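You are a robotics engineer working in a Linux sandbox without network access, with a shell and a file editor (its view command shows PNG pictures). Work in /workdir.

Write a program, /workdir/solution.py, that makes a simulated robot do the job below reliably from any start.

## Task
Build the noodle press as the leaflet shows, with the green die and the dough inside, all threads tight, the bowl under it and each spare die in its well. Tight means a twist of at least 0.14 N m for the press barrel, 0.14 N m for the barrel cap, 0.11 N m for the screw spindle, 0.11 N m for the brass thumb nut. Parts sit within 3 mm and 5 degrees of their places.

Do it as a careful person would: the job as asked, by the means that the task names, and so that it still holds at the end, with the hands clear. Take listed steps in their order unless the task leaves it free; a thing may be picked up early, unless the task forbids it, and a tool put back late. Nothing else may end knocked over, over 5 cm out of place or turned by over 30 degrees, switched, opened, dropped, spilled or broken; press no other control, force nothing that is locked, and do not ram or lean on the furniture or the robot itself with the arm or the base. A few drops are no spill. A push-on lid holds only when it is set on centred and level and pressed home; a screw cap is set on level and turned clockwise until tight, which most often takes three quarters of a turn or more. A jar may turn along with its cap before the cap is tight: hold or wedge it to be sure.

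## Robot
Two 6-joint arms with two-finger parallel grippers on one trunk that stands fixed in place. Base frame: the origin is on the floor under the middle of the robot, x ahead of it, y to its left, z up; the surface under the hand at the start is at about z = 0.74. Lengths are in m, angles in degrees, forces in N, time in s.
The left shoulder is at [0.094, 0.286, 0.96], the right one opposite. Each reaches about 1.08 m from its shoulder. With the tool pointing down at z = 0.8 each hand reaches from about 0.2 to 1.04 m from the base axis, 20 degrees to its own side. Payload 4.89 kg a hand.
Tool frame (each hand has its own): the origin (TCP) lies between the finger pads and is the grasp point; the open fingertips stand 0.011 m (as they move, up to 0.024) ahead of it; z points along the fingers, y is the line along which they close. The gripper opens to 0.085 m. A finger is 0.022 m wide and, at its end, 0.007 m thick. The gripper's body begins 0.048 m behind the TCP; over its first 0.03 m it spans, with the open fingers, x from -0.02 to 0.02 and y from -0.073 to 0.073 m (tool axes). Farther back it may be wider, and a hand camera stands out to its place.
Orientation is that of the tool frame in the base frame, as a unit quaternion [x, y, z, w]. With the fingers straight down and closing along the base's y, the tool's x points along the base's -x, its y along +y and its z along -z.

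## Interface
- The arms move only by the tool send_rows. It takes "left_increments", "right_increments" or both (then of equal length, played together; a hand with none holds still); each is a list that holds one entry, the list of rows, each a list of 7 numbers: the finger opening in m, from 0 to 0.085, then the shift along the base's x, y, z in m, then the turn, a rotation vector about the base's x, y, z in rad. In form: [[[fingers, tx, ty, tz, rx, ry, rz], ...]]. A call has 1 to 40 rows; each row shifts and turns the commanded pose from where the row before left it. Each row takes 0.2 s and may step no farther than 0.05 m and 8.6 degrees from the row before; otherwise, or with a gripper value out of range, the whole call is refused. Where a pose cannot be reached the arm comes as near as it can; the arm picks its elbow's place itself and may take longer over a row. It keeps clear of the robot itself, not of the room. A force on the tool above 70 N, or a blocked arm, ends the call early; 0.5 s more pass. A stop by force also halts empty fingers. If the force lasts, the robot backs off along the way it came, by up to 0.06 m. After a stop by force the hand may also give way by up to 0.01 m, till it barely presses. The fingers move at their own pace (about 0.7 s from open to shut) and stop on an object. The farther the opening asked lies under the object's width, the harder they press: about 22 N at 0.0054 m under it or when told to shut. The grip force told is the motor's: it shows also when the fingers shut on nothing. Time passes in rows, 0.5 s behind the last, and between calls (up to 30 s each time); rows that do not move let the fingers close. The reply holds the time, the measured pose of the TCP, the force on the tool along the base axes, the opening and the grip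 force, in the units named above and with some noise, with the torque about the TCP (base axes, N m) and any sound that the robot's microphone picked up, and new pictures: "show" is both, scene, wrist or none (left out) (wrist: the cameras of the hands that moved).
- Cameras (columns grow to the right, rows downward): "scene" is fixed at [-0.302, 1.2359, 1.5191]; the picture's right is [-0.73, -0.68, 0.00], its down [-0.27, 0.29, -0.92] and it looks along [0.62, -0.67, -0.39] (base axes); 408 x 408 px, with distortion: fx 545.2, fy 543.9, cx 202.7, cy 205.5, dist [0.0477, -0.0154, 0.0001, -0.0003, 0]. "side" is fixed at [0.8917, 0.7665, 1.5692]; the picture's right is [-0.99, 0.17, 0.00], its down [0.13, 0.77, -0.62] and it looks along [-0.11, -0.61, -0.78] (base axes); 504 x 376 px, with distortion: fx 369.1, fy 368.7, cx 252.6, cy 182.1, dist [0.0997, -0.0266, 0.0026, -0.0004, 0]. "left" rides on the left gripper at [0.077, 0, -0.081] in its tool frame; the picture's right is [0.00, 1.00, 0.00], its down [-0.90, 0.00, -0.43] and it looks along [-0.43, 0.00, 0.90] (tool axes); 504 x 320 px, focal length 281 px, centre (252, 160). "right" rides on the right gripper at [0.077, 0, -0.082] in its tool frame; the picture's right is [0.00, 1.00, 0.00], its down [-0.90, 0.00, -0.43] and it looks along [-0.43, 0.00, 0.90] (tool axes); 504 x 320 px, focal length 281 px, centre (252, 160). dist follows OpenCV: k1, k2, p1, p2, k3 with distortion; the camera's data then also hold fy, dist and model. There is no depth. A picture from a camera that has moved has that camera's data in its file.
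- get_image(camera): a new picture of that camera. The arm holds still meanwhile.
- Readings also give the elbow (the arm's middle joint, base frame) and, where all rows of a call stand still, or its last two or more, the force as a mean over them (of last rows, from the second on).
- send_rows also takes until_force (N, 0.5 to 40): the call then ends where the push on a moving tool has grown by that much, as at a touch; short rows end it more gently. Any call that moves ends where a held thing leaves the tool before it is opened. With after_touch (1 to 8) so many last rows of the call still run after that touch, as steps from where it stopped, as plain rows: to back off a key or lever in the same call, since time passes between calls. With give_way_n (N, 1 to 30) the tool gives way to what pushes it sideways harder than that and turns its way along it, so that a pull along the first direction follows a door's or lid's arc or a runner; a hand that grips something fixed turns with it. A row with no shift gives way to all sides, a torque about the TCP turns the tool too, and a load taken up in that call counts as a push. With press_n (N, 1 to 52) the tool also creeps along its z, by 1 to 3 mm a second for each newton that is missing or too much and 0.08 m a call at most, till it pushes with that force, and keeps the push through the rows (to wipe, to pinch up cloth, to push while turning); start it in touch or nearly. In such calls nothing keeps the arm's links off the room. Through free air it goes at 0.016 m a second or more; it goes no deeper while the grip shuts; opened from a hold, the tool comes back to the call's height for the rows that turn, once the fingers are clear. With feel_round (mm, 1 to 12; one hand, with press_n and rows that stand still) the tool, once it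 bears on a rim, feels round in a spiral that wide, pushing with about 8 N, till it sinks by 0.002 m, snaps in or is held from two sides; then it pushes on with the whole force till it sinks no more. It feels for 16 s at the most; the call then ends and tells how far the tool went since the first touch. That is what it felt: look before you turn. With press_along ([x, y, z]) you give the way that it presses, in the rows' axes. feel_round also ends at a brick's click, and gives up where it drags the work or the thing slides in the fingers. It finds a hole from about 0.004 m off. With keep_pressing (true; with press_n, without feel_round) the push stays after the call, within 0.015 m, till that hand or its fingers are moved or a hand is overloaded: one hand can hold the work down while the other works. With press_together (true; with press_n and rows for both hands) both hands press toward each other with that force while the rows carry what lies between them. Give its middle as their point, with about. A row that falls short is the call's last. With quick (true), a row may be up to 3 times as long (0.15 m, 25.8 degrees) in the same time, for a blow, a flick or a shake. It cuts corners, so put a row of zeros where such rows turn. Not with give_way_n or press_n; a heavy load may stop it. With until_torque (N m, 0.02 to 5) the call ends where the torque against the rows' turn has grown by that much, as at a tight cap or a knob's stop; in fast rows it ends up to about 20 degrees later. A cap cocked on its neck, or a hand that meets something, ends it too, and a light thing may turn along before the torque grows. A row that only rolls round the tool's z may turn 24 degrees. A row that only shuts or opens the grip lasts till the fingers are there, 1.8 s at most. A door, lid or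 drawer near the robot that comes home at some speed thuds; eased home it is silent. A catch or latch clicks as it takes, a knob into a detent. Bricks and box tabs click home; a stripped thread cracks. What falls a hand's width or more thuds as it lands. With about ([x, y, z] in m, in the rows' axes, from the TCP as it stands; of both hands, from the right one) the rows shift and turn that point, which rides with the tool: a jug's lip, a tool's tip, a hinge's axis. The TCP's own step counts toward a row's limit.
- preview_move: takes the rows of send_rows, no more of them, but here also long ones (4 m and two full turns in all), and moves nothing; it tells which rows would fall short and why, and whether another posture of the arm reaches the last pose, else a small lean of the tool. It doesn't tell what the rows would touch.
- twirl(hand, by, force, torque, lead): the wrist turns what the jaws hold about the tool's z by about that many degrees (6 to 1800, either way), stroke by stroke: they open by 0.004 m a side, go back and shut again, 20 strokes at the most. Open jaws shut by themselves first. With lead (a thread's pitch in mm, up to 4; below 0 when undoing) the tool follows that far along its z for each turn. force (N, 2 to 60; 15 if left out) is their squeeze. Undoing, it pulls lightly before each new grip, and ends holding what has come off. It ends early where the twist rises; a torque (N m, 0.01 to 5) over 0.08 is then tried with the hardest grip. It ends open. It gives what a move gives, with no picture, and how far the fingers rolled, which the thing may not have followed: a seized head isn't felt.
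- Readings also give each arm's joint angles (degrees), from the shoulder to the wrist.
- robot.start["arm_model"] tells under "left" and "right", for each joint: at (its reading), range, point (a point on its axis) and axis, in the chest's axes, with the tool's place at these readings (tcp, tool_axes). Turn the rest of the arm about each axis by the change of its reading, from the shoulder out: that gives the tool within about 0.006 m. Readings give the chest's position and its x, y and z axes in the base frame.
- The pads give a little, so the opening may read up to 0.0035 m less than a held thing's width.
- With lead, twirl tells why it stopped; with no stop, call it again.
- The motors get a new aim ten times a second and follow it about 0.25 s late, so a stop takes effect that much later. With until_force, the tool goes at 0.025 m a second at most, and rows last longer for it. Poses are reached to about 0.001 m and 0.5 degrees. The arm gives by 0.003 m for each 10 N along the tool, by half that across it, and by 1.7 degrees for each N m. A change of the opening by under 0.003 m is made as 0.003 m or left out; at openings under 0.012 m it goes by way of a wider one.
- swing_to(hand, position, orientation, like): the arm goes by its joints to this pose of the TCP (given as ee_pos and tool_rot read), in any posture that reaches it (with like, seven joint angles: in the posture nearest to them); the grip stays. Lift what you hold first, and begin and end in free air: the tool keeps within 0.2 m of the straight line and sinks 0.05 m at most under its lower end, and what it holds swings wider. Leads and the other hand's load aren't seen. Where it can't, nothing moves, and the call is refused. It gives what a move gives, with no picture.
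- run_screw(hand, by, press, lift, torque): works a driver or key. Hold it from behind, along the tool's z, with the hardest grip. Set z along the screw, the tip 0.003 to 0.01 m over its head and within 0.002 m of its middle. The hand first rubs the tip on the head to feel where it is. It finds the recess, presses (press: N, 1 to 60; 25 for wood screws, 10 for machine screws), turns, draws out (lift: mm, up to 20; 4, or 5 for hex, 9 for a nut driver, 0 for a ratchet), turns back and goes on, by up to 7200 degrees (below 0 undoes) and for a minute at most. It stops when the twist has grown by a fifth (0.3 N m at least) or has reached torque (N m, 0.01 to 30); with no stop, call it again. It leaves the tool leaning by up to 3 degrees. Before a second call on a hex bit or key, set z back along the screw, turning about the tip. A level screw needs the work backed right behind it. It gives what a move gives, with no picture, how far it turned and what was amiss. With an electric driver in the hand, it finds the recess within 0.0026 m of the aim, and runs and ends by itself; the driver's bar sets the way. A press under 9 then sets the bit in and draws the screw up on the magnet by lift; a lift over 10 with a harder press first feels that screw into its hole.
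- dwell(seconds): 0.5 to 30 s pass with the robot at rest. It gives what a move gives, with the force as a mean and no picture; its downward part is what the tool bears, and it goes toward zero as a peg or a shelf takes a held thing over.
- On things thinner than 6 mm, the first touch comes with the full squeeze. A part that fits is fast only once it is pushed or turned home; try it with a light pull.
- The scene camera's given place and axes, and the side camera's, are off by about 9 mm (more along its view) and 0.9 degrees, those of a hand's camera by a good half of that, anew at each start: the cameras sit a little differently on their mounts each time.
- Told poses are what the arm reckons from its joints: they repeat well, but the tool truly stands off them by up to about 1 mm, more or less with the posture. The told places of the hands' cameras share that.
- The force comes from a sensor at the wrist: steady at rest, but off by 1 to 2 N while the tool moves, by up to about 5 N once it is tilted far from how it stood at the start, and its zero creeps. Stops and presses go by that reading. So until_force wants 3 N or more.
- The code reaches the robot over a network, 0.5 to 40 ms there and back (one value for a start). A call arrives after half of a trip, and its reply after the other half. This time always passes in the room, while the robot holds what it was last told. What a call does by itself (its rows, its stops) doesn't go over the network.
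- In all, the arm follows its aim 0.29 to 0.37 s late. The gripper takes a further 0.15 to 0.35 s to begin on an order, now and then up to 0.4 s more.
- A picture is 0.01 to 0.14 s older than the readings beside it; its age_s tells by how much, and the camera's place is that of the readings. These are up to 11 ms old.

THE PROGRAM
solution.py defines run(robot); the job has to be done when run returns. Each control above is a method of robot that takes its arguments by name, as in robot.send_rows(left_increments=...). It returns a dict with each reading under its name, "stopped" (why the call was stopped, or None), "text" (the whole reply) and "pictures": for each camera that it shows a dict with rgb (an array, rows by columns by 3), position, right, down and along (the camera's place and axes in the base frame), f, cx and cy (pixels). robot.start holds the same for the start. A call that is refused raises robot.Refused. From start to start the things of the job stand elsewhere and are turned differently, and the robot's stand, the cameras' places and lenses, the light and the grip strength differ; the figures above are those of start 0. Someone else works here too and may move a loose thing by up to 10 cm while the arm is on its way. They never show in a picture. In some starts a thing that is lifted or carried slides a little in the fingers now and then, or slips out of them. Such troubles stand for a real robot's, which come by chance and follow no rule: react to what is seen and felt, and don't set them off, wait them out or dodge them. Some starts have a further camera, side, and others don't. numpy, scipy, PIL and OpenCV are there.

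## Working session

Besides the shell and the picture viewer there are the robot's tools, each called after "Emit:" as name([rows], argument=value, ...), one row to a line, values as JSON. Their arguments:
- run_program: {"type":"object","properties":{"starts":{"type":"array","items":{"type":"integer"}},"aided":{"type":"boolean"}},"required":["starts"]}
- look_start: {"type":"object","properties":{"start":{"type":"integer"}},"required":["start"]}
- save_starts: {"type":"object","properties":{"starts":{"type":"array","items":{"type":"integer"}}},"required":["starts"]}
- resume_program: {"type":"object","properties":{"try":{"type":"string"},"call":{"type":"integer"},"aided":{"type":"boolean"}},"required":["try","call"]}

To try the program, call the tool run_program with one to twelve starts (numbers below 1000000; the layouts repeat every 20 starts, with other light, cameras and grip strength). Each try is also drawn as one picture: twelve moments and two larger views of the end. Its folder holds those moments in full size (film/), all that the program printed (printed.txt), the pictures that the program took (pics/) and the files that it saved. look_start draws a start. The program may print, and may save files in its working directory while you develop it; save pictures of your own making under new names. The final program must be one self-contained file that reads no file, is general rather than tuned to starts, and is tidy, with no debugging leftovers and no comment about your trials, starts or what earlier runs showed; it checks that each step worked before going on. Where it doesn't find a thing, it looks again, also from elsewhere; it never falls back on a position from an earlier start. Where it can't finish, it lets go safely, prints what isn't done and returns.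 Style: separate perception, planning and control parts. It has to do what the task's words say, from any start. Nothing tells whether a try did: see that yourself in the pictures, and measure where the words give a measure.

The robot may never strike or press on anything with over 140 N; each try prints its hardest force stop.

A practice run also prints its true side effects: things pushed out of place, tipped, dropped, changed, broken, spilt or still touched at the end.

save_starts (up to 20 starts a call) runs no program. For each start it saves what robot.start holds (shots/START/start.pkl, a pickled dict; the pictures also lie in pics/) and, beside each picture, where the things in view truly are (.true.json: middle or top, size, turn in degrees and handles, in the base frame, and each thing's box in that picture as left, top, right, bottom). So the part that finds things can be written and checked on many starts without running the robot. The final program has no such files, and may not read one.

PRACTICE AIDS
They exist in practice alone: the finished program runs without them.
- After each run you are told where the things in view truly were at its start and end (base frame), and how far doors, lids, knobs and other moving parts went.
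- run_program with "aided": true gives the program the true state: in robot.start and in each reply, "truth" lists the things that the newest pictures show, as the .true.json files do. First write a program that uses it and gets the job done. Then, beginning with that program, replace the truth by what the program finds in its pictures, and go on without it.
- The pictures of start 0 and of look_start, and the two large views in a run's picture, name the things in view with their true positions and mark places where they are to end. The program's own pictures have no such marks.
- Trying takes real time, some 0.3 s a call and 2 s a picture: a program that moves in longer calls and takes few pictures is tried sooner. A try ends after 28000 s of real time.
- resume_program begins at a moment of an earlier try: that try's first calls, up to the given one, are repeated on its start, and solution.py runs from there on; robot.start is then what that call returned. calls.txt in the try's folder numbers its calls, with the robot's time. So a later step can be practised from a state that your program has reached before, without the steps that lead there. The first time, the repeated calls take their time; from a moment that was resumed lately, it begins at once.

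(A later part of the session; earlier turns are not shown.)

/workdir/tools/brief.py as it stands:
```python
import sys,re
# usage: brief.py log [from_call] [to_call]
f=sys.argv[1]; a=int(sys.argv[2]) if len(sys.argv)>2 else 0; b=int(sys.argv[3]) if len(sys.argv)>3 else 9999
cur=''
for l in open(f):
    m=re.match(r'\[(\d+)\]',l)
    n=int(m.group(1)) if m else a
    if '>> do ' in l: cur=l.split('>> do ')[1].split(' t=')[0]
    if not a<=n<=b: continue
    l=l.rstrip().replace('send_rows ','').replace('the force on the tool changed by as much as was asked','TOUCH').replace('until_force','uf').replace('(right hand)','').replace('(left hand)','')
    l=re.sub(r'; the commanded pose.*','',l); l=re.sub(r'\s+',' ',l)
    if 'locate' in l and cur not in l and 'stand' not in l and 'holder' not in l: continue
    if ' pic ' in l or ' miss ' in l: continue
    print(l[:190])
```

Emit:
run_program(starts=[150,151,152,153,154,155,156,157,158,159,160,161], aided=true)

```text
start 150: the program ran to its end; ended at 1278 s after 411 calls; force stops 0; side effects: none; picture: runs/030_start150/film.png
truly, at the start (base frame, m): noodle press stand middle [0.694, 0.009, 0.79], turned -98.0 degrees; enamel bowl middle [0.448, 0.287, 0.762], turned 17.0 degrees; green noodle die middle [0.336, -0.277, 0.746], turned -178.0 degrees; white noodle die middle [0.538, -0.059, 0.746], turned -110.0 degrees; orange noodle die middle [0.678, -0.322, 0.746], turned 68.0 degrees; blue noodle die middle [0.405, -0.068, 0.746], turned 162.0 degrees; rice dough middle [0.64, 0.426, 0.761], turned -7.0 degrees; brass piston middle [0.508, 0.132, 0.754], turned 145.0 degrees; red hand wheel middle [0.531, -0.412, 0.746], turned 104.0 degrees; press barrel middle [0.613, 0.25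, 0.767], turned 17.0 degrees; barrel cap middle [0.728, 0.215, 0.754], turned -61.0 degrees; screw spindle middle [0.532, 0.004, 0.752], turned 157.0 degrees; brass thumb nut middle [0.409, 0.071, 0.749], turned -80.0 degrees; spindle holder middle [0.535, -0.19, 0.755], turned -90.0 degrees; green saucer middle [0.67, 0.35, 0.743], turned -90.0 degrees
truly, at the end (base frame, m): noodle press stand middle [0.693, 0.01, 0.79], turned -99.0 degrees; enamel bowl middle [0.699, 0.044, 0.782], turned 35.0 degrees; green noodle die middle [0.699, 0.044, 0.843], turned -171.0 degrees; white noodle die middle [0.619, -0.078, 0.762], turned -166.0 degrees; orange noodle die middle [0.678, -0.087, 0.762], turned 135.0 degrees; blue noodle die middle [0.738, -0.097, 0.762], turned 108.0 degrees; rice dough middle [0.697, 0.044, 0.87], turned -4.0 degrees; brass piston middle [0.698, 0.045, 0.905], turned 158.0 degrees; red hand wheel middle [0.699, 0.045, 0.994], turned -139.0 degrees; press barrel middle [0.699, 0.045, 0.875], turned -84.0 degrees; barrel cap middle [0.699, 0.045, 0.923], turned -48.0 degrees; screw spindle middle [0.699, 0.045, 0.967], turned -52.0 degrees; brass thumb nut middle [0.699, 0.045, 1.009], turned 16.0 degrees
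Trouble: the cap slid in the fingers
Trouble: the cap slid in the fingers
Trouble: the cap slid in the fingers
Trouble: the left arm has no clear way
Trouble: the left arm has no clear way
Trouble: the left arm has no clear way
Trouble: the left arm has no clear way
Trouble: the left arm has no clear way
Trouble: the left arm has no clear way
Trouble: the left arm has no clear way
Trouble: the left arm has no clear way
Giving up: the trouble persists
Not done: bowl
calls 411 s 1786

start 151: the program ran to its end; ended at 885 s after 337 calls; force stops 8, the hardest at 94 N; side effects: np block was pushed out of place; picture: runs/030_start151/film.png
truly, at the start (base frame, m): noodle press stand middle [0.695, -0.109, 0.79], turned -85.0 degrees; enamel bowl middle [0.473, 0.265, 0.762], turned 155.0 degrees; green noodle die middle [0.478, -0.471, 0.746], turned 135.0 degrees; white noodle die middle [0.464, -0.218, 0.746], turned -58.0 degrees; orange noodle die middle [0.773, -0.296, 0.746], turned -108.0 degrees; blue noodle die middle [0.672, -0.336, 0.746], turned 110.0 degrees; rice dough middle [0.597, 0.249, 0.761], turned -99.0 degrees; brass piston middle [0.544, -0.014, 0.754], turned 66.0 degrees; red hand wheel middle [0.622, -0.477, 0.746], turned -163.0 degrees; press barrel middle [0.846, 0.167, 0.767], turned 100.0 degrees; barrel cap middle [0.484, 0.084, 0.754], turned 72.0 degrees; screw spindle middle [0.546, -0.167, 0.752], turned -46.0 degrees; brass thumb nut middle [0.433, -0.075, 0.749], turned -84.0 degrees; spindle holder middle [0.535, -0.34, 0.755], turned -90.0 degrees; green saucer middle [0.67, 0.2, 0.743], turned -90.0 degrees; leaflet middle [0.953, -0.308, 0.873], turned -89.0 degrees
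truly, at the end (base frame, m): noodle press stand middle [0.549, -0.377, 0.796], turned -95.0 degrees; enamel bowl middle [0.553, -0.342, 0.787], turned 88.0 degrees; green noodle die middle [0.553, -0.34, 0.847], turned 134.0 degrees; white noodle die middle [0.481, -0.471, 0.772], turned -63.0 degrees; orange noodle die middle [0.542, -0.476, 0.773], turned -170.0 degrees; blue noodle die middle [0.601, -0.481, 0.773], turned 105.0 degrees; rice dough middle [0.552, -0.338, 0.874], turned -112.0 degrees; brass piston middle [0.552, -0.337, 0.909], turned 72.0 degrees; red hand wheel middle [0.632, -0.497, 0.746], turned -165.0 degrees; press barrel middle [0.552, -0.338, 0.88], turned -10.0 degrees; barrel cap middle [0.552, -0.336, 0.928], turned 152.0 degrees; screw spindle middle [0.551, -0.333, 0.982], turned -164.0 degrees; brass thumb nut middle [0.433, -0.075, 0.749], turned -84.0 degrees; spindle holder middle [0.433, -0.541, 0.755], turned -96.0 degrees
Trouble: the green die slid in the fingers
Trouble: the barrel slid in the fingers
Trouble: the spindle does not take its thread
Trouble: the right arm met something: stopped in row 23 (right hand): the force on the tool passed its limit at 70 N (the readings are from after the stop); the commanded pose is now the measured one
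Trouble: the right arm met something: stopped in row 6 (right hand): the force on the tool passed its limit at 89 N (the readings are from after the stop); the commanded pose is now the measured one
Trouble: the right arm met something: stopped in row 6 (right hand): the force on the tool passed its limit at 88 N (the readings are from after the stop); the commanded pose is now the measured one
Trouble: the right arm met something: stopped in row 6 (right hand): the force on the tool passed its limit at 85 N (the readings are from after the stop); the commanded pose is now the measured one
Trouble: the right arm met something: stopped in row 6 (right hand): the force on the tool passed its limit at 85 N (the readings are from after the stop); the commanded pose is now the measured one
Trouble: the right arm met something: stopped in row 6 (right hand): the force on the tool passed its limit at 89 N (the readings are from after the stop); the commanded pose is now the measured one
Trouble: the right arm met something: stopped in row 6 (right hand): the force on the tool passed its limit at 94 N (the readings are from after the stop); the commanded pose is now the measured one
Giving up: the trouble persists
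Not done: spindle, wheel, thumb nut
calls 337 s 1116

start 152: the program ran to its end; ended at 1044 s after 397 calls; force stops 0; side effects: none; picture: runs/030_start152/film.png
truly, at the start (base frame, m): noodle press stand middle [0.719, -0.091, 0.79], turned -86.0 degrees; enamel bowl middle [0.469, -0.015, 0.762], turned -14.0 degrees; green noodle die middle [0.473, -0.126, 0.746], turned -25.0 degrees; white noodle die middle [0.793, -0.47, 0.746], turned -147.0 degrees; orange noodle die middle [0.766, -0.279, 0.746], turned 135.0 degrees; blue noodle die middle [0.559, -0.392, 0.746], turned 155.0 degrees; rice dough middle [0.615, 0.325, 0.761], turned -109.0 degrees; brass piston middle [0.606, 0.135, 0.754], turned -3.0 degrees; red hand wheel middle [0.429, -0.389, 0.746], turned 134.0 degrees; press barrel middle [0.894, 0.123, 0.767], turned -129.0 degrees; barrel cap middle [0.491, 0.166, 0.754], turned -28.0 degrees; screw spindle middle [0.414, -0.243, 0.752], turned -161.0 degrees; brass thumb nut middle [0.698, 0.114, 0.749], turned 45.0 degrees; spindle holder middle [0.585, -0.29, 0.755], turned -90.0 degrees; green saucer middle [0.72, 0.25, 0.743], turned -90.0 degrees
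truly, at the end (base frame, m): noodle press stand middle [0.719, -0.091, 0.79], turned -87.0 degrees; enamel bowl middle [0.717, -0.056, 0.782], turned -68.0 degrees; green noodle die middle [0.717, -0.055, 0.843], turned -19.0 degrees; white noodle die middle [0.665, -0.192, 0.762], turned -112.0 degrees; orange noodle die middle [0.726, -0.188, 0.762], turned -161.0 degrees; blue noodle die middle [0.785, -0.185, 0.762], turned 159.0 degrees; rice dough middle [0.716, -0.054, 0.87], turned -96.0 degrees; brass piston middle [0.717, -0.055, 0.905], turned 4.0 degrees; red hand wheel middle [0.429, -0.389, 0.746], turned 134.0 degrees; press barrel middle [0.717, -0.056, 0.875], turned 154.0 degrees; barrel cap middle [0.717, -0.056, 0.923], turned 68.0 degrees; screw spindle middle [0.6, -0.438, 0.752], turned 28.0 degrees; brass thumb nut middle [0.698, 0.114, 0.749], turned 45.0 degrees
Trouble: the spindle slid in the fingers
Trouble: the spindle slid in the fingers
Trouble: the spindle slid in the fingers
Trouble: the spindle slid in the fingers
Trouble: the spindle slid in the fingers
Trouble: the spindle slid in the fingers
Trouble: the spindle slid in the fingers
Trouble: the spindle slid in the fingers
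Giving up: the trouble persists
Not done: spindle, wheel, thumb nut
calls 397 s 1378

start 153: the program ran to its end; ended at 786 s after 299 calls; force stops 8, the hardest at 96 N; side effects: np block was pushed out of place; picture: runs/030_start153/film.png
truly, at the start (base frame, m): noodle press stand middle [0.701, -0.045, 0.79], turned -88.0 degrees; enamel bowl middle [0.401, 0.165, 0.762], turned -25.0 degrees; green noodle die middle [0.829, -0.311, 0.746], turned -166.0 degrees; white noodle die middle [0.818, -0.241, 0.746], turned 65.0 degrees; orange noodle die middle [0.853, 0.001, 0.746], turned 168.0 degrees; blue noodle die middle [0.421, -0.12, 0.746], turned 135.0 degrees; rice dough middle [0.914, 0.202, 0.761], turned 99.0 degrees; brass piston middle [0.821, 0.138, 0.754], turned -107.0 degrees; red hand wheel middle [0.583, -0.484, 0.746], turned -32.0 degrees; press barrel middle [0.94, 0.086, 0.767], turned 161.0 degrees; barrel cap middle [0.547, -0.038, 0.754], turned 26.0 degrees; screw spindle middle [0.523, -0.143, 0.752], turned 80.0 degrees; brass thumb nut middle [0.735, -0.342, 0.749], turned -49.0 degrees; spindle holder middle [0.585, -0.29, 0.755], turned -90.0 degrees; green saucer middle [0.72, 0.25, 0.743], turned -90.0 degrees; leaflet middle [0.98, -0.3, 0.873], turned -89.0 degrees
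truly, at the end (base frame, m): noodle press stand middle [0.591, -0.312, 0.79], turned -95.0 degrees; enamel bowl middle [0.594, -0.278, 0.782], turned 15.0 degrees; green noodle die middle [0.594, -0.278, 0.843], turned -171.0 degrees; white noodle die middle [0.523, -0.406, 0.762], turned 90.0 degrees; orange noodle die middle [0.582, -0.41, 0.762], turned -151.0 degrees; blue noodle die middle [0.642, -0.415, 0.762], turned 85.0 degrees; rice dough middle [0.593, -0.279, 0.87], turned 98.0 degrees; brass piston middle [0.594, -0.278, 0.905], turned -114.0 degrees; red hand wheel middle [0.585, -0.549, 0.746], turned -2.0 degrees; press barrel middle [0.594, -0.278, 0.875], turned 85.0 degrees; barrel cap middle [0.594, -0.278, 0.923], turned 110.0 degrees; screw spindle middle [0.594, -0.278, 0.978], turned 21.0 degrees; brass thumb nut middle [0.735, -0.342, 0.749], turned -49.0 degrees; spindle holder middle [0.519, -0.481, 0.755], turned -92.0 degrees
Trouble: the spindle does not take its thread
Trouble: the right arm met something: stopped in row 23 (right hand): the force on the tool passed its limit at 70 N (the readings are from after the stop); the commanded pose is now the measured one
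Trouble: the right arm met something: stopped in row 5 (right hand): the force on the tool passed its limit at 70 N (the readings are from after the stop); the commanded pose is now the measured one
Trouble: the right arm met something: stopped in row 6 (right hand): the force on the tool passed its limit at 84 N (the readings are from after the stop); the commanded pose is now the measured one
Trouble: the right arm met something: stopped in row 6 (right hand): the force on the tool passed its limit at 84 N (the readings are from after the stop); the commanded pose is now the measured one
Trouble: the right arm met something: stopped in row 6 (right hand): the force on the tool passed its limit at 82 N (the readings are from after the stop); the commanded pose is now the measured one
Trouble: the right arm met something: stopped in row 6 (right hand): the force on the tool passed its limit at 95 N (the readings are from after the stop); the commanded pose is now the measured one
Trouble: the right arm met something: stopped in row 6 (right hand): the force on the tool passed its limit at 96 N (the readings are from after the stop); the commanded pose is now the measured one
Giving up: the trouble persists
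Not done: spindle, wheel, thumb nut
calls 299 s 1058

start 154: the program ran to its end; ended at 1182 s after 379 calls; force stops 0; side effects: none; picture: runs/030_start154/film.png
truly, at the start (base frame, m): noodle press stand middle [0.77, -0.12, 0.79], turned -90.0 degrees; enamel bowl middle [0.506, 0.086, 0.762], turned -66.0 degrees; green noodle die middle [0.509, -0.348, 0.746], turned -104.0 degrees; white noodle die middle [0.736, -0.354, 0.746], turned 104.0 degrees; orange noodle die middle [0.806, -0.338, 0.746], turned 36.0 degrees; blue noodle die middle [0.554, -0.217, 0.746], turned -126.0 degrees; rice dough middle [0.865, 0.237, 0.761], turned -170.0 degrees; brass piston middle [1.011, 0.115, 0.754], turned -61.0 degrees; red hand wheel middle [0.675, -0.504, 0.746], turned -175.0 degrees; press barrel middle [0.758, 0.359, 0.767], turned -74.0 degrees; barrel cap middle [0.733, 0.083, 0.754], turned -30.0 degrees; screw spindle middle [0.572, -0.138, 0.752], turned -73.0 degrees; brass thumb nut middle [0.63, -0.228, 0.749], turned -17.0 degrees; spindle holder middle [0.635, -0.34, 0.755], turned -90.0 degrees; green saucer middle [0.77, 0.2, 0.743], turned -90.0 degrees; leaflet middle [1.02, -0.354, 0.873], turned -96.0 degrees
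truly, at the end (base frame, m): noodle press stand middle [0.769, -0.12, 0.79], turned -91.0 degrees; enamel bowl middle [0.77, -0.085, 0.782], turned -93.0 degrees; green noodle die middle [0.77, -0.085, 0.843], turned -104.0 degrees; white noodle die middle [0.708, -0.217, 0.762], turned 103.0 degrees; orange noodle die middle [0.768, -0.219, 0.762], turned 113.0 degrees; blue noodle die middle [0.827, -0.219, 0.762], turned -157.0 degrees; rice dough middle [0.769, -0.085, 0.87], turned -172.0 degrees; brass piston middle [0.769, -0.085, 0.905], turned -59.0 degrees; red hand wheel middle [0.769, -0.085, 0.994], turned -14.0 degrees; press barrel middle [0.769, -0.085, 0.875], turned -75.0 degrees; barrel cap middle [0.769, -0.085, 0.923], turned 59.0 degrees; screw spindle middle [0.769, -0.085, 0.967], turned 74.0 degrees; brass thumb nut middle [0.769, -0.085, 1.009], turned 69.0 degrees
Trouble: the fingers missed the orange die
The noodle press is built.
calls 379 s 1649

start 155: the program ran to its end; ended at 1093 s after 337 calls; force stops 0; side effects: none; picture: runs/030_start155/film.png
truly, at the start (base frame, m): noodle press stand middle [0.81, 0.012, 0.79], turned 90.0 degrees; enamel bowl middle [0.664, 0.235, 0.762], turned -93.0 degrees; green noodle die middle [0.822, -0.376, 0.746], turned 149.0 degrees; white noodle die middle [0.503, 0.008, 0.746], turned 170.0 degrees; orange noodle die middle [0.767, -0.249, 0.746], turned 82.0 degrees; blue noodle die middle [0.6, -0.145, 0.746], turned 164.0 degrees; rice dough middle [0.704, 0.381, 0.761], turned 151.0 degrees; brass piston middle [0.633, 0.042, 0.754], turned 74.0 degrees; red hand wheel middle [0.609, -0.448, 0.746], turned 151.0 degrees; press barrel middle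 [0.884, 0.202, 0.767], turned -160.0 degrees; barrel cap middle [0.547, 0.205, 0.754], turned 156.0 degrees; screw spindle middle [0.677, -0.052, 0.752], turned -6.0 degrees; brass thumb nut middle [0.565, 0.002, 0.749], turned -50.0 degrees; spindle holder middle [0.635, -0.24, 0.755], turned -90.0 degrees; green saucer middle [0.77, 0.3, 0.743], turned -90.0 degrees
truly, at the end (base frame, m): noodle press stand middle [0.81, 0.012, 0.79], turned 90.0 degrees; enamel bowl middle [0.81, -0.025, 0.782], turned -77.0 degrees; green noodle die middle [0.81, -0.023, 0.843], turned 149.0 degrees; white noodle die middle [0.871, 0.111, 0.762], turned -146.0 degrees; orange noodle die middle [0.81, 0.11, 0.762], turned 157.0 degrees; blue noodle die middle [0.749, 0.11, 0.762], turned 134.0 degrees; rice dough middle [0.81, -0.022, 0.87], turned 148.0 degrees; brass piston middle [0.81, -0.023, 0.905], turned 75.0 degrees; red hand wheel middle [0.81, -0.023, 0.994], turned -101.0 degrees; press barrel middle [0.81, -0.023, 0.875], turned 77.0 degrees; barrel cap middle [0.81, -0.023, 0.923], turned -115.0 degrees; screw spindle middle [0.81, -0.023, 0.967], turned 75.0 degrees; brass thumb nut middle [0.81, -0.023, 1.009], turned 41.0 degrees
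The noodle press is built.
calls 337 s 1519

start 156: the program ran to its end; ended at 1100 s after 340 calls; force stops 0; side effects: none; picture: runs/030_start156/film.png
truly, at the start (base frame, m): noodle press stand middle [0.77, -0.07, 0.79], turned -90.0 degrees; enamel bowl middle [0.57, 0.259, 0.762], turned 88.0 degrees; green noodle die middle [0.524, -0.38, 0.746], turned 56.0 degrees; white noodle die middle [0.796, -0.34, 0.746], turned 51.0 degrees; orange noodle die middle [0.721, -0.269, 0.746], turned 13.0 degrees; blue noodle die middle [0.731, -0.44, 0.746], turned 178.0 degrees; rice dough middle [0.763, 0.372, 0.761], turned -127.0 degrees; brass piston middle [0.888, 0.14, 0.754], turned -111.0 degrees; red hand wheel middle [0.658, -0.559, 0.746], turned -34.0 degrees; press barrel middle [0.742, 0.135, 0.767], turned 86.0 degrees; barrel cap middle [0.591, -0.074, 0.754], turned 144.0 degrees; screw spindle middle [0.583, -0.191, 0.752], turned 126.0 degrees; brass thumb nut middle [0.868, -0.328, 0.749], turned -158.0 degrees; spindle holder middle [0.635, -0.29, 0.755], turned -90.0 degrees; green saucer middle [0.77, 0.25, 0.743], turned -90.0 degrees
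truly, at the end (base frame, m): noodle press stand middle [0.769, -0.07, 0.79], turned -91.0 degrees; enamel bowl middle [0.771, -0.035, 0.782], turned 115.0 degrees; green noodle die middle [0.77, -0.035, 0.843], turned 56.0 degrees; white noodle die middle [0.706, -0.166, 0.762], turned 50.0 degrees; orange noodle die middle [0.767, -0.168, 0.762], turned 72.0 degrees; blue noodle die middle [0.827, -0.169, 0.762], turned 177.0 degrees; rice dough middle [0.771, -0.035, 0.87], turned -130.0 degrees; brass piston middle [0.769, -0.036, 0.905], turned -116.0 degrees; red hand wheel middle [0.77, -0.035, 0.994], turned 78.0 degrees; press barrel middle [0.77, -0.035, 0.875], turned -106.0 degrees; barrel cap middle [0.77, -0.035, 0.923], turned -128.0 degrees; screw spindle middle [0.77, -0.035, 0.967], turned -106.0 degrees; brass thumb nut middle [0.77, -0.035, 1.009], turned -77.0 degrees
The noodle press is built.
calls 340 s 1565

start 157: the program ran to its end; ended at 1541 s after 623 calls; force stops 0; side effects: none; picture: runs/030_start157/film.png
truly, at the start (base frame, m): noodle press stand middle [0.803, 0.015, 0.79], turned -84.0 degrees; enamel bowl middle [0.719, 0.262, 0.762], turned -91.0 degrees; green noodle die middle [0.893, -0.333, 0.746], turned 68.0 degrees; white noodle die middle [0.597, -0.173, 0.746], turned 157.0 degrees; orange noodle die middle [0.836, -0.195, 0.746], turned -5.0 degrees; blue noodle die middle [0.625, 0.029, 0.746], turned 91.0 degrees; rice dough middle [0.979, 0.159, 0.761], turned 151.0 degrees; brass piston middle [0.612, 0.185, 0.754], turned -73.0 degrees; red hand wheel middle [0.702, -0.426, 0.746], turned 18.0 degrees; press barrel middle [0.868, 0.222, 0.767], turned -23.0 degrees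; barrel cap middle [0.628, 0.397, 0.754], turned 41.0 degrees; screw spindle middle [0.738, -0.289, 0.752], turned -130.0 degrees; brass thumb nut middle [0.597, -0.287, 0.749], turned 150.0 degrees; spindle holder middle [0.685, -0.19, 0.755], turned -90.0 degrees; green saucer middle [0.82, 0.35, 0.743], turned -90.0 degrees
truly, at the end (base frame, m): noodle press stand middle [0.708, 0.031, 0.79], turned -86.0 degrees; enamel bowl middle [0.705, 0.064, 0.782], turned -116.0 degrees; green noodle die middle [0.706, 0.065, 0.843], turned 67.0 degrees; white noodle die middle [0.654, -0.072, 0.762], turned 170.0 degrees; orange noodle die middle [0.713, -0.067, 0.762], turned 61.0 degrees; blue noodle die middle [0.773, -0.063, 0.762], turned 52.0 degrees; rice dough middle [0.705, 0.064, 0.87], turned 145.0 degrees; brass piston middle [0.706, 0.065, 0.905], turned -76.0 degrees; red hand wheel middle [0.702, -0.426, 0.746], turned 18.0 degrees; press barrel middle [0.706, 0.066, 0.875], turned 82.0 degrees; barrel cap middle [0.706, 0.066, 0.931], turned 51.0 degrees; screw spindle middle [0.738, -0.289, 0.752], turned -130.0 degrees; brass thumb nut middle [0.597, -0.287, 0.749], turned 150.0 degrees
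Trouble: the fingers missed the white die
Trouble: the bowl left the fingers
Trouble: the piston left the fingers
Trouble: the cap does not take its thread
Trouble: the cap left the fingers
Trouble: the cap is nowhere to be seen
Trouble: the cap is nowhere to be seen
Trouble: the cap is nowhere to be seen
Trouble: the cap is nowhere to be seen
Trouble: the left arm met something
Trouble: the cap is nowhere to be seen
Giving up: the trouble persists
Not done: cap, spindle, wheel, thumb nut
calls 623 s 1902

start 158: the program ran to its end; ended at 1178 s after 450 calls; force stops 2, the hardest at 122 N; side effects: np block was pushed out of place; picture: runs/030_start158/film.png
truly, at the start (base frame, m): noodle press stand middle [0.761, -0.069, 0.79], turned 90.0 degrees; enamel bowl middle [0.445, 0.168, 0.762], turned -177.0 degrees; green noodle die middle [0.722, -0.327, 0.746], turned -97.0 degrees; white noodle die middle [0.735, -0.497, 0.746], turned 166.0 degrees; orange noodle die middle [0.846, -0.328, 0.746], turned -16.0 degrees; blue noodle die middle [0.601, -0.207, 0.746], turned -61.0 degrees; rice dough middle [0.617, 0.145, 0.761], turned 142.0 degrees; brass piston middle [0.95, 0.146, 0.754], turned -76.0 degrees; red hand wheel middle [0.541, -0.532, 0.746], turned -4.0 degrees; press barrel middle [0.977, 0.025, 0.767], turned 115.0 degrees; barrel cap middle [0.542, 0.015, 0.754], turned -73.0 degrees; screw spindle middle [0.521, -0.329, 0.752], turned 142.0 degrees; brass thumb nut middle [0.611, -0.069, 0.749], turned 67.0 degrees; green saucer middle [0.77, 0.2, 0.743], turned -90.0 degrees; spindle holder middle [0.635, -0.34, 0.755], turned -90.0 degrees
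truly, at the end (base frame, m): noodle press stand middle [0.703, -0.36, 0.79], turned -26.0 degrees; enamel bowl middle [0.668, -0.345, 0.782], turned 63.0 degrees; green noodle die middle [0.671, -0.345, 0.843], turned 146.0 degrees; white noodle die middle [0.765, -0.457, 0.762], turned 80.0 degrees; orange noodle die middle [0.791, -0.404, 0.762], turned -53.0 degrees; blue noodle die middle [0.818, -0.35, 0.762], turned 153.0 degrees; rice dough middle [0.67, -0.345, 0.87], turned 20.0 degrees; brass piston middle [0.67, -0.344, 0.905], turned 162.0 degrees; red hand wheel middle [0.541, -0.532, 0.746], turned -4.0 degrees; press barrel middle [0.671, -0.344, 0.875], turned -21.0 degrees; barrel cap middle [0.671, -0.344, 0.923], turned -66.0 degrees; screw spindle middle [0.563, -0.226, 0.753], turned 176.0 degrees; brass thumb nut middle [0.608, -0.063, 0.749], turned 62.0 degrees; spindle holder middle [0.468, -0.369, 0.755], turned -114.0 degrees
Trouble: the spindle does not take its thread
Trouble: the spindle left the fingers
Trouble: the spindle is nowhere to be seen
Trouble: the spindle met something on its way
Trouble: the spindle met something on its way
Trouble: the spindle met something on its way
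Trouble: the right arm met something: stopped in row 23 (right hand): the force on the tool passed its limit at 94 N (the readings are from after the stop); the commanded pose is now the measured one
Trouble: the right arm met something
Giving up: the trouble persists
Not done: spindle, wheel, thumb nut
calls 450 s 1482

start 159: the program ran to its end; ended at 1190 s after 502 calls; force stops 3, the hardest at 76 N; side effects: none; picture: runs/030_start159/film.png
truly, at the start (base frame, m): noodle press stand middle [0.742, -0.017, 0.79], turned -93.0 degrees; enamel bowl middle [0.506, -0.035, 0.762], turned 164.0 degrees; green noodle die middle [0.582, -0.158, 0.746], turned 164.0 degrees; white noodle die middle [0.738, -0.216, 0.746], turned -141.0 degrees; orange noodle die middle [0.826, -0.237, 0.746], turned 121.0 degrees; blue noodle die middle [0.509, -0.155, 0.746], turned -178.0 degrees; rice dough middle [0.852, 0.278, 0.761], turned 122.0 degrees; brass piston middle [0.495, 0.283, 0.754], turned 11.0 degrees; red hand wheel middle [0.569, -0.368, 0.746], turned 180.0 degrees; press barrel middle [0.58, 0.426, 0.767], turned 149.0 degrees; barrel cap middle [0.581, 0.112, 0.754], turned 161.0 degrees; screw spindle middle [0.475, -0.249, 0.752], turned -167.0 degrees; brass thumb nut middle [0.745, -0.349, 0.749], turned -79.0 degrees; spindle holder middle [0.585, -0.24, 0.755], turned -90.0 degrees; green saucer middle [0.72, 0.3, 0.743], turned -90.0 degrees; leaflet middle [1.004, -0.302, 0.873], turned -87.0 degrees
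truly, at the end (base frame, m): noodle press stand middle [0.617, 0.351, 0.79], turned -123.0 degrees; enamel bowl middle [0.637, 0.382, 0.782], turned -158.0 degrees; green noodle die middle [0.636, 0.38, 0.843], turned 125.0 degrees; white noodle die middle [0.514, 0.301, 0.762], turned -171.0 degrees; orange noodle die middle [0.565, 0.268, 0.762], turned 150.0 degrees; blue noodle die middle [0.614, 0.236, 0.762], turned 149.0 degrees; rice dough middle [0.634, 0.381, 0.87], turned 84.0 degrees; brass piston middle [0.635, 0.381, 0.905], turned -18.0 degrees; red hand wheel middle [0.569, -0.368, 0.746], turned 180.0 degrees; press barrel middle [0.636, 0.38, 0.875], turned 72.0 degrees; barrel cap middle [0.636, 0.38, 0.931], turned 45.0 degrees; screw spindle middle [0.475, -0.249, 0.752], turned -167.0 degrees; brass thumb nut middle [0.745, -0.349, 0.749], turned -79.0 degrees
Trouble: the cap does not take its thread
Trouble: the left arm met something: stopped in row 19 (left hand): the force on the tool passed its limit at 70 N (the readings are from after the stop); the commanded pose is now the measured one
Trouble: the left arm met something: stopped in row 21 (left hand): the force on the tool passed its limit at 70 N (the readings are from after the stop); the commanded pose is now the measured one
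Trouble: the cap left the fingers
Trouble: the cap is nowhere to be seen
Trouble: the cap is nowhere to be seen
Trouble: the cap is nowhere to be seen
Trouble: the cap is nowhere to be seen
Giving up: the trouble persists
Not done: cap, spindle, wheel, thumb nut
calls 502 s 1371

start 160: the program ran to its end; ended at 1159 s after 515 calls; force stops 1, the hardest at 83 N; side effects: none; picture: runs/030_start160/film.png
truly, at the start (base frame, m): noodle press stand middle [0.796, 0.075, 0.79], turned -93.0 degrees; enamel bowl middle [0.629, 0.3, 0.762], turned 79.0 degrees; green noodle die middle [0.876, -0.244, 0.746], turned -134.0 degrees; white noodle die middle [0.888, -0.166, 0.746], turned -67.0 degrees; orange noodle die middle [0.794, -0.318, 0.746], turned 126.0 degrees; blue noodle die middle [0.584, -0.095, 0.746], turned 77.0 degrees; rice dough middle [0.892, 0.263, 0.761], turned 29.0 degrees; brass piston middle [0.954, 0.395, 0.754], turned 16.0 degrees; red hand wheel middle [0.61, -0.263, 0.746], turned -163.0 degrees; press barrel middle [0.984, 0.213, 0.767], turned 138.0 degrees; barrel cap middle [0.756, 0.519, 0.754], turned 171.0 degrees; screw spindle middle [0.829, -0.416, 0.752], turned -52.0 degrees; brass thumb nut middle [0.594, 0.075, 0.749], turned 170.0 degrees; spindle holder middle [0.685, -0.14, 0.755], turned -90.0 degrees; green saucer middle [0.82, 0.4, 0.743], turned -90.0 degrees
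truly, at the end (base frame, m): noodle press stand middle [0.505, 0.167, 0.798], turned -96.0 degrees; enamel bowl middle [0.509, 0.201, 0.79], turned 102.0 degrees; green noodle die middle [0.503, 0.203, 0.85], turned -140.0 degrees; white noodle die middle [0.439, 0.076, 0.764], turned -76.0 degrees; orange noodle die middle [0.498, 0.07, 0.77], turned -166.0 degrees; blue noodle die middle [0.557, 0.063, 0.775], turned 41.0 degrees; rice dough middle [0.892, 0.263, 0.761], turned 29.0 degrees; brass piston middle [0.954, 0.395, 0.754], turned 16.0 degrees; red hand wheel middle [0.61, -0.263, 0.746], turned -163.0 degrees; press barrel middle [0.5, 0.203, 0.891], turned -4.0 degrees; barrel cap middle [0.756, 0.519, 0.754], turned 171.0 degrees; screw spindle middle [0.829, -0.416, 0.752], turned -52.0 degrees; brass thumb nut middle [0.593, 0.073, 0.749], turned 170.0 degrees
Trouble: the white die left the fingers
Trouble: the barrel does not take its thread
Trouble: the left arm met something
Trouble: the barrel left the fingers
Trouble: the barrel is nowhere to be seen
Trouble: the barrel is nowhere to be seen
Trouble: the barrel is nowhere to be seen
Trouble: the barrel is nowhere to be seen
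Trouble: the barrel is nowhere to be seen
Giving up: the trouble persists
Not done: barrel, dough, piston, cap, spindle, wheel, thumb nut
calls 515 s 1290

start 161: the program ran to its end; ended at 1829 s after 725 calls; force stops 0; side effects: none; picture: runs/030_start161/film.png
truly, at the start (base frame, m): noodle press stand middle [0.675, 0.059, 0.79], turned -89.0 degrees; enamel bowl middle [0.469, 0.354, 0.762], turned -32.0 degrees; green noodle die middle [0.85, 0.006, 0.746], turned 102.0 degrees; white noodle die middle [0.467, 0.045, 0.746], turned 79.0 degrees; orange noodle die middle [0.477, -0.068, 0.746], turned 121.0 degrees; blue noodle die middle [0.618, -0.228, 0.746], turned -34.0 degrees; rice dough middle [0.801, 0.236, 0.761], turned -177.0 degrees; brass piston middle [0.513, 0.116, 0.754], turned 2.0 degrees; red hand wheel middle [0.489, -0.37, 0.746], turned -1.0 degrees; press barrel middle [0.82, 0.339, 0.767], turned -147.0 degrees; barrel cap middle [0.377, 0.075, 0.754], turned -69.0 degrees; screw spindle middle [0.342, -0.126, 0.752], turned 101.0 degrees; brass thumb nut middle [0.675, -0.328, 0.749], turned 18.0 degrees; spindle holder middle [0.535, -0.19, 0.755], turned -90.0 degrees; leaflet middle [0.925, -0.269, 0.873], turned -99.0 degrees; green saucer middle [0.67, 0.35, 0.743], turned -90.0 degrees
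truly, at the end (base frame, m): noodle press stand middle [0.674, 0.082, 0.79], turned -89.0 degrees; enamel bowl middle [0.674, 0.116, 0.782], turned -19.0 degrees; green noodle die middle [0.673, 0.117, 0.843], turned 104.0 degrees; white noodle die middle [0.616, -0.015, 0.762], turned 124.0 degrees; orange noodle die middle [0.675, -0.015, 0.762], turned 151.0 degrees; blue noodle die middle [0.735, -0.014, 0.762], turned -34.0 degrees; rice dough middle [0.673, 0.116, 0.87], turned 179.0 degrees; brass piston middle [0.674, 0.118, 0.905], turned -3.0 degrees; red hand wheel middle [0.674, 0.118, 0.994], turned 122.0 degrees; press barrel middle [0.674, 0.117, 0.875], turned 150.0 degrees; barrel cap middle [0.674, 0.117, 0.923], turned 23.0 degrees; screw spindle middle [0.674, 0.117, 0.967], turned -148.0 degrees; brass thumb nut middle [0.674, 0.117, 1.016], turned 16.0 degrees
Trouble: the spindle slid in the fingers
Trouble: the thumb nut does not take its thread
Trouble: the thumb nut left the fingers
Trouble: the thumb nut is nowhere to be seen
Trouble: the thumb nut is nowhere to be seen
Trouble: the thumb nut is nowhere to be seen
Trouble: the thumb nut is nowhere to be seen
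Trouble: the thumb nut is nowhere to be seen
Trouble: the thumb nut is nowhere to be seen
Giving up: the trouble persists
Not done: thumb nut
calls 725 s 2111
```

```bash
cd /workdir && for s in 151 153 157 160 161; do n=$(grep -m1 "does not take" runs/030_start$s/log.txt | sed 's/^\[\([0-9]*\)\].*/\1/'); echo "== $s"; python3 tools/brief.py runs/030_start$s/log.txt $((n-12)) $((n+3)) | cut -c1-150; done
```

```text
== 151
[312] right {'uf': 3.0} 15 [691.8 -73.7 269.7] F [-0.5 -0.7 -0.8] open 27.2 41.6 stopped in row 13 : TOUCH
[313] right {'press_n': 4} 4 [691.7 -73.7 269.7] F [-0.3 -0.4 3.1] T 0.01 open 27.2 41.6
[314] right {'press_n': 4} 7 [691.6 -73.8 269.4] F [ 0.1 -0.4 3.3] T 0.02 open 26.8 41.7
[315] right {'uf': np.float64(8.4)} 7 [691.6 -73.8 269.4] F [ 0.2 0.3 -6.1] open 26.8 41.7
[316] right {'uf': 3.0} 5 [691.6 -73.8 269.4] F [ 0.1 0.4 -0.5] open 26.8 41.7 stopped in row 5 : TOUCH
[317] right {'press_n': 4} 4 [691.6 -73.8 269.4] F [0. 0. 3.6] T 0.0 open 26.8 42.0
[318] right {'press_n': 4} 7 [691.4 -73.5 268.8] F [ 0.6 -0.1 2.3] T 0.02 open 26.8 42.1
[319] right {'uf': np.float64(7.4)} 7 [691.5 -73.5 268.9] F [ 0.3 0.1 -6.3] open 26.8 41.9
[320] right {'uf': 3.0} 5 [691.5 -73.5 268.8] F [ 0.3 -0.3 0. ] open 26.8 42.1 stopped in row 5 : TOUCH
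[321] right {'press_n': 4} 4 [691.4 -73.5 268.8] F [ 0.1 -0.3 3.6] T 0.01 open 26.8 41.9
[322] right {'press_n': 4} 7 [691.4 -73.5 268.5] F [ 0. -0.1 3.3] T 0.03 open 26.8 41.7
[323] right {'uf': np.float64(8.4)} 7 [691.4 -73.5 268.5] F [ 0.1 0.2 -6.2] open 26.8 42.1
[324] right {'uf': 3.0} 5 [691.4 -73.5 268.5] F [ 0.3 0. -0.7] open 26.8 42.4 stopped in row 5 : TOUCH
[324] PRINT Trouble: the spindle does not take its thread
[324] >> recover t=1058
[325] right {'uf': 7.0} 7 [691.4 -73.5 268.5] F [-0.5 0.1 -2.9] open 26.8 41.9 stopped in row 4 : TOUCH
[325] >> put_down t=1062
[325] >> hover_over t=1062
[326] right {} 25 [ 539. -338.6 253. ] F [ -0.7 1.2 -19.5] open 26.4 41.9 stopped in row 23 : the force on the tool passed its limit at 70 N (the read
[326] PRINT Trouble: the right arm met something: stopped in row 23 : the force on the tool passed its limit at 70 N (the readings are from after the 
[326] >> recover t=1074
[326] >> put_down t=1074
[326] >> hover_over t=1074
[327] right {} 8 [ 540.9 -337.6 241.5] F [-2.2 3. -9.2] open 27.9 38.3 stopped in row 6 : the force on the tool passed its limit at 89 N (the readings
[327] PRINT Trouble: the right arm met something: stopped in row 6 : the force on the tool passed its limit at 89 N (the readings are from after the s
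[327] >> recover t=1078
[327] >> put_down t=1078
[327] >> hover_over t=1078
== 153
[274] right {'uf': 3.0} 15 [699.9 -9. 269.4] F [-1.2 1.2 -0.1] open 26.6 32.6 stopped in row 13 : TOUCH
[275] right {'press_n': 4} 4 [699.9 -9. 269.4] F [-0.5 0.3 3.3] T -0.02 open 26.6 32.8
[276] right {'press_n': 4} 7 [700.3 -9.1 269. ] F [ 1.5 -0.3 3.3] T 0.0 open 26.6 33.3
[277] right {'uf': np.float64(6.8)} 7 [700.2 -9.1 269.1] F [ 4.2 0.1 -4.6] open 26.6 33.0
[278] right {'uf': 3.0} 5 [700.3 -9.1 269. ] F [1.7 0.1 0.8] open 26.6 32.9 stopped in row 5 : TOUCH
[279] right {'press_n': 4} 4 [700.3 -9.1 269. ] F [ 0.4 -0.4 3.1] T -0.04 open 26.6 33.0
[280] right {'press_n': 4} 7 [700.7 -9.3 268.8] F [ 4.4 -0.7 2.9] T 0.0 open 26.6 33.2
[281] right {'uf': np.float64(6.4)} 7 [700.7 -9.3 268.8] F [ 4.8 0.1 -4.8] open 26.6 32.5
[282] right {'uf': 3.0} 5 [700.8 -9.3 268.8] F [ 1.4 -0.3 0.8] open 26.6 33.1 stopped in row 5 : TOUCH
[283] right {'press_n': 4} 4 [700.7 -9.3 268.8] F [ 3.9 -0.2 2.5] T -0.02 open 26.6 32.8
[284] right {'press_n': 4} 7 [700.8 -9.9 268.1] F [ 3.8 -0.6 2.6] T 0.01 open 26.6 32.8
[285] right {'uf': np.float64(6.1)} 7 [700.9 -9.8 268.1] F [ 3.5 -2. -3.1] open 26.6 32.9
[286] right {'uf': 3.0} 4 [700.9 -9.9 268.1] F [ 1.3 -0.1 0.9] open 26.6 33.1 stopped in row 4 : TOUCH
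[286] PRINT Trouble: the spindle does not take its thread
[286] >> recover t=992
[287] right {'uf': 7.0} 7 [700.9 -9.9 268.1] F [ 0.8 -0.4 -2.8] open 26.6 32.8 stopped in row 4 : TOUCH
[287] >> put_down t=994
[287] >> hover_over t=994
[288] right {} 25 [ 588.1 -276.8 254.5] F [-6.1 6.9 -3.2] open 26.6 33.2 stopped in row 23 : the force on the tool passed its limit at 70 N (the readi
[288] PRINT Trouble: the right arm met something: stopped in row 23 : the force on the tool passed its limit at 70 N (the readings are from after the 
[288] >> recover t=1008
[288] >> put_down t=1008
[288] >> hover_over t=1008
[289] right {} 8 [ 590.2 -278.1 242.3] F [ -0.2 3.4 -19.5] open 26.6 32.6 stopped in row 5 : the force on the tool passed its limit at 70 N (the readi
[289] PRINT Trouble: the right arm met something: stopped in row 5 : the force on the tool passed its limit at 70 N (the readings are from after the s
[289] >> recover t=1013
[289] >> put_down t=1013
[289] >> hover_over t=1013
== 157
[300] left {'uf': 3.0} 16 [799.7 49.7 202.6] F [-0.2 -0.1 -2.6] open 57.9 31.7 stopped in row 14 : TOUCH
[301] left {'press_n': 4} 4 [799.7 49.7 202.6] F [-0.7 0.5 2.8] T -0.01 open 57.9 31.5
[302] left {'press_n': 4} 7 [799.5 49.6 202.3] F [0. 0.1 2. ] T 0.03 open 57.9 31.4
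[303] left {'uf': np.float64(7.8)} 7 [799.5 49.6 202.3] F [-0.4 0.2 -9. ] open 57.9 31.7
[304] left {'uf': 3.0} 5 [799.5 49.6 202.3] F [ 0.1 -0.1 -3. ] open 57.9 31.9 stopped in row 5 : TOUCH
[305] left {'press_n': 4} 4 [799.5 49.6 202.3] F [-0.3 0.1 2.4] T 0.01 open 57.9 31.7
[306] left {'press_n': 4} 7 [799.2 49.8 202.1] F [-0.3 0. 3.2] T 0.03 open 57.9 31.6
[307] left {'uf': np.float64(9.0)} 7 [799.2 49.8 202.1] F [-1.1 -0.3 -7.5] open 57.9 31.4
[308] left {'uf': 3.0} 5 [799.2 49.8 202.1] F [-0.8 -0.2 -1.7] open 57.9 32.0 stopped in row 5 : TOUCH
[309] left {'press_n': 4} 4 [799.2 49.8 202.1] F [-0.5 -0.1 3.1] T 0.01 open 57.9 31.5
[310] left {'press_n': 4} 7 [799. 49.8 201.6] F [-0.3 0.8 2.1] T 0.02 open 57.9 31.5
[311] left {'uf': np.float64(7.9)} 7 [799. 49.8 201.7] F [ 0.1 0.2 -8.4] open 57.9 31.3
[312] left {'uf': 3.0} 5 [799. 49.8 201.6] F [ 0.1 0.2 -2.8] open 57.9 31.9 stopped in row 5 : TOUCH
[312] PRINT Trouble: the cap does not take its thread
[312] >> recover t=984
[313] left {'uf': 7.0} 7 [799.1 49.8 201.8] F [-0.4 0.2 -5.5] open 57.9 30.9 stopped in row 4 : TOUCH
[313] >> put_down t=988
[313] >> hover_over t=988
[314] left {} 20 [655.9 43.2 231.9] F [-0.2 0.3 -1. ] open 0.0 12.4 stopped in row 10 : the held thing left the tool
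[314] PRINT Trouble: the cap left the fingers
[314] >> recover t=996
[315] left {} 5 [655.8 43.2 231.7] F [ 0.2 0.4 -0.9] open 69.3 0.1
[315] >> do cap t=998
[315] >> find cap t=998
== 160
[207] left {'uf': 3.0} 22 [797. 108.8 183. ] F [-1.2 1.7 -2.5] open 43.7 32.6 stopped in row 20 : TOUCH
[208] left {'press_n': 4} 4 [797. 108.8 183. ] F [-0.1 3.6 1.5] T 0.02 open 43.7 32.7
[209] left {'press_n': 4} 7 [796.5 109.1 182.8] F [-1.6 1. -0.1] T -0.01 open 43.7 32.2
[210] left {'uf': np.float64(6.199999999999999)} 7 [796.5 109.1 182.8] F [-1.3 0.5 -8.4] open 43.7 32.1
[211] left {'uf': 3.0} 5 [796.5 109.1 182.8] F [-1.1 0.4 -2.7] open 43.7 32.1 stopped in row 5 : TOUCH
[212] left {'press_n': 4} 4 [796.5 109.1 182.8] F [-0.8 0.5 2.6] T -0.02 open 43.7 32.8
[213] left {'press_n': 4} 7 [796.3 109.8 182.4] F [-3.9 2.4 1.1] T 0.03 open 43.7 32.4
[214] left {'uf': np.float64(7.4)} 7 [796.3 109.8 182.5] F [-3.2 2.5 -6.6] open 43.7 32.6
[215] left {'uf': 3.0} 5 [796.3 109.8 182.4] F [-1.2 0.4 -2.1] open 43.7 32.5 stopped in row 5 : TOUCH
[216] left {'press_n': 4} 4 [796.3 109.8 182.4] F [-5.2 3. 1.7] T -0.02 open 43.7 32.5
[217] left {'press_n': 4} 7 [796.2 110.1 182.4] F [-2.5 4.6 0.3] T 0.03 open 43.7 32.1
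[218] left {'uf': np.float64(6.6)} 7 [796.2 110.1 182.4] F [-1.3 4.2 -7.1] open 43.7 32.8
[219] left {'uf': 3.0} 5 [796.2 110.1 182.4] F [-0.8 1.2 -2.2] open 43.7 32.6 stopped in row 5 : TOUCH
[219] PRINT Trouble: the barrel does not take its thread
[219] >> recover t=551
[220] left {'uf': 7.0} 7 [796.2 110.1 182.4] F [-0.4 2. -2.6] open 43.7 32.8 stopped in row 4 : TOUCH
[220] >> put_down t=554
[220] >> hover_over t=554
[221] left {} 19 [603. 199.1 165.3] F [-3.1 1.7 29.6] open 45.2 31.5
[221] PRINT Trouble: the left arm met something
[221] >> recover t=565
[221] >> put_down t=566
[221] >> hover_over t=566
[222] left {} 15 [501.5 201.9 162.4] F [ 0.2 0.3 -18.1] open 47.6 30.6 stopped in row 15 : the force on the tool passed its limit at 83 N (the reading
[222] PRINT Trouble: the barrel left the fingers
[222] >> recover t=573
== 161
[361] right {'uf': 3.0} 12 [674.6 95.9 299.4] F [-0.3 -0.4 0.7] open 25.3 35.8 stopped in row 10 : TOUCH
[362] right {'press_n': 4} 4 [674.7 96. 299.4] F [-1.4 -2.1 3.2] T 0.02 open 25.3 35.5
[363] right {'press_n': 4} 7 [674.5 95.8 299.3] F [ 2.5 -1.1 4.7] T 0.02 open 25.3 35.9
[364] right {'uf': np.float64(7.8)} 7 [674.5 95.8 299.3] F [ 3.7 -1.2 -3. ] open 25.3 35.5
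[365] right {'uf': 3.0} 5 [674.6 95.8 299.3] F [ 1.4 -0.5 0.2] open 25.3 35.6 stopped in row 5 : TOUCH
[366] right {'press_n': 4} 4 [674.7 95.8 299.3] F [ 0.6 -0.7 4. ] T 0.02 open 25.3 35.9
[367] right {'press_n': 4} 7 [674.8 95.7 299.2] F [ 1.3 -2.5 3. ] T 0.02 open 25.3 36.4
[368] right {'uf': np.float64(6.1)} 7 [674.8 95.6 299.2] F [ 3.4 -1. -3.1] open 25.3 35.9
[369] right {'uf': 3.0} 5 [674.9 95.5 299.2] F [0.7 0.1 0.5] open 25.3 35.9 stopped in row 5 : TOUCH
[370] right {'press_n': 4} 4 [674.7 95.5 299.2] F [ 2.7 -0.9 4.1] T 0.01 open 25.3 36.3
[371] right {'press_n': 4} 7 [675.1 95.5 299.1] F [ 1.2 -3.2 4.1] T 0.02 open 25.3 35.5
[372] right {'uf': np.float64(7.199999999999999)} 7 [675.1 95.5 299.1] F [ 1.1 -3.7 -2.5] open 25.3 35.3
[373] right {'uf': 3.0} 5 [675.2 94.8 299. ] F [ 0.5 -0.8 1.1] open 25.3 35.1 stopped in row 5 : TOUCH
[373] PRINT Trouble: the thumb nut does not take its thread
[373] >> recover t=1282
[374] right {'uf': 7.0} 7 [675.2 94.9 299. ] F [ 0.4 -0.7 0.5] open 25.3 35.6 stopped in row 4 : TOUCH
[374] >> put_down t=1287
[374] >> hover_over t=1287
[375] right {} 24 [639.2 93. 329.3] F [ 1. -0.4 0.5] open 0.0 28.2 stopped in row 7 : the held thing left the tool
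[375] PRINT Trouble: the thumb nut left the fingers
[375] >> recover t=1296
[376] right {} 5 [638.8 93. 329.5] F [ 0. -0.1 1.1] open 36.9 0.1
[376] >> do thumb nut t=1298
[376] >> find thumb nut t=1298
```

```bash
cd /workdir && grep -n "PRINT\|imprint" runs/030_start152/log.txt | tail -32 | cut -c1-80 | paste - - ; n=$(grep -m1 "spindle slid" runs/030_start152/log.txt | sed 's/^\[\([0-9]*\)\].*/\1/'); python3 tools/brief.py runs/030_start152/log.txt $((n-10)) $((n+16)) | cut -c1-150
```

```text
273:[143]    imprint 0 L0 0.86	309:[160]    imprint 0 L0 0.54
336:[175]    imprint 0 L0 0.57	373:[196]    imprint 0 L0 0.71
412:[213]    imprint 0 L0 0.71	448:[230]    imprint 0 L0 0.48
490:[255]    imprint None L0 0.26	491:[255] PRINT Trouble: the spindle slid in the fingers
501:[259]    imprint 0 L0 0.49	531:[274]    imprint None L0 0.23
532:[274] PRINT Trouble: the spindle slid in the fingers	542:[278]    imprint 0 L0 0.86
572:[293]    imprint None L0 0.23	573:[293] PRINT Trouble: the spindle slid in the fingers
583:[297]    imprint 0 L0 0.87	613:[312]    imprint None L0 0.21
614:[312] PRINT Trouble: the spindle slid in the fingers	624:[316]    imprint 0 L0 0.86
654:[331]    imprint None L0 0.23	655:[331] PRINT Trouble: the spindle slid in the fingers
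665:[335]    imprint 0 L0 0.88	695:[350]    imprint None L0 0.23
696:[350] PRINT Trouble: the spindle slid in the fingers	706:[354]    imprint 0 L0 0.87
736:[369]    imprint None L0 0.24	737:[369] PRINT Trouble: the spindle slid in the fingers
747:[373]    imprint 0 L0 0.87	777:[388]    imprint None L0 0.24
778:[388] PRINT Trouble: the spindle slid in the fingers	780:[388] PRINT Giving up: the trouble persists
789:[392]    imprint 0 L0 0.87	799:[397] PRINT Not done: spindle, wheel, thumb nut
[245] right {} 24 [ 426.6 -165.1 61.4] F [-2.4 -1.8 -0.2] open 39.1 0.0
[246] locate spindle sup 0.71 seen 1.00 moved [-0.1 1.1 -0. ] 0.7° err[ 0.1 1.2 -0.2] tilt 82/82
[246] >> take spindle t=884
[247] right {} 5 [ 422.5 -186.8 44. ] F [-3.4 -1.1 0. ] open 39.1 0.1
[248] right {'uf': 5.0} 10 [ 418.2 -211.2 25.5] F [-3.2 -2.5 -0.9] open 39.1 0.1
[249] right {} 5 [ 418.6 -211.9 25.8] F [-3.1 -2.5 -0.8] open 27.2 35.0
[251] right {'uf': 7.0} 7 [ 418.5 -212.2 45.5] F [-2.6 -1.3 -1.9] open 27.2 34.8
[251] >> put_down t=893
[251] >> hover_over t=893
[252] right {} 33 [ 575.6 -291. 150.4] F [-1.3 0.6 -1.6] open 27.2 34.6
[253] right {'uf': 8.0} 2 [ 576.2 -291.2 118.1] F [-1.5 0. -1.4] open 27.2 34.7
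[254] right {} 2 [ 576.2 -291.2 118.1] F [-1.3 0.1 -1.4] open 27.2 35.2
[255] locate spindle holder sup 0.78 seen 0.88 moved [-0.6 0.2 0. ] 0.0° err[-0.2 -0.6 -0. ] tilt 0/0
[255] imprint None L0 0.26
[255] PRINT Trouble: the spindle slid in the fingers
[255] >> recover t=905
[255] >> put_down t=906
[255] >> hover_over t=906
[256] right {} 33 [ 600.2 -471. 83.1] F [0.2 3. 0. ] open 27.2 34.2
[257] right {'uf': 8.0} 2 [ 600.2 -470.7 50.7] F [1.1 2.9 0.4] open 27.2 35.1
[258] right {} 2 [ 600.1 -470.7 50.8] F [1.3 3. 0.4] open 27.2 34.5
[259] imprint 0 L0 0.49
[260] right {} 2 [ 600.3 -470.4 50.4] F [ 0.5 3.2 -0.6] open 27.2 34.8
[261] right {'uf': 3.0} 26 [ 599.8 -470.8 25.6] F [0.9 3.2 1.6] open 27.2 35.0 stopped in row 21 : TOUCH
[261] >> let_go t=929
[262] right {} 5 [ 599.8 -470.8 25.6] F [0.8 2.4 1.5] open 39.1 0.0
[263] right {} 8 [ 599.5 -519.5 60.7] F [0.6 3.5 1.4] open 39.1 0.1
[263] >> do spindle t=932
[264] right {} 8 [ 600.3 -517.3 60.2] F [0.5 1.3 1.8] open 39.1 0.1
[265] locate spindle sup 0.69 seen 1.00 moved [ 0.4 -1.5 -0. ] 1.5° err[ 0.2 -1.4 -0.1] tilt 82/82
[265] >> take spindle t=942
[266] right {} 5 [ 599.4 -493.7 41.6] F [-0.1 1.5 1.4] open 39.1 0.1
[267] right {'uf': 5.0} 10 [ 598.7 -469.5 24.7] F [0. 2.5 1.6] open 39.1 0.1
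[268] right {} 5 [ 598.7 -469.6 24.9] F [0.4 2.7 2.1] open 26.9 34.7
[270] right {'uf': 7.0} 7 [ 598.6 -469.4 44.4] F [ 0.9 2.4 -1. ] open 26.9 34.7
[270] >> put_down t=952
[270] >> hover_over t=952
[271] right {} 33 [ 575.6 -290.8 147.3] F [-0.9 0.3 -0.8] open 26.9 34.9
```

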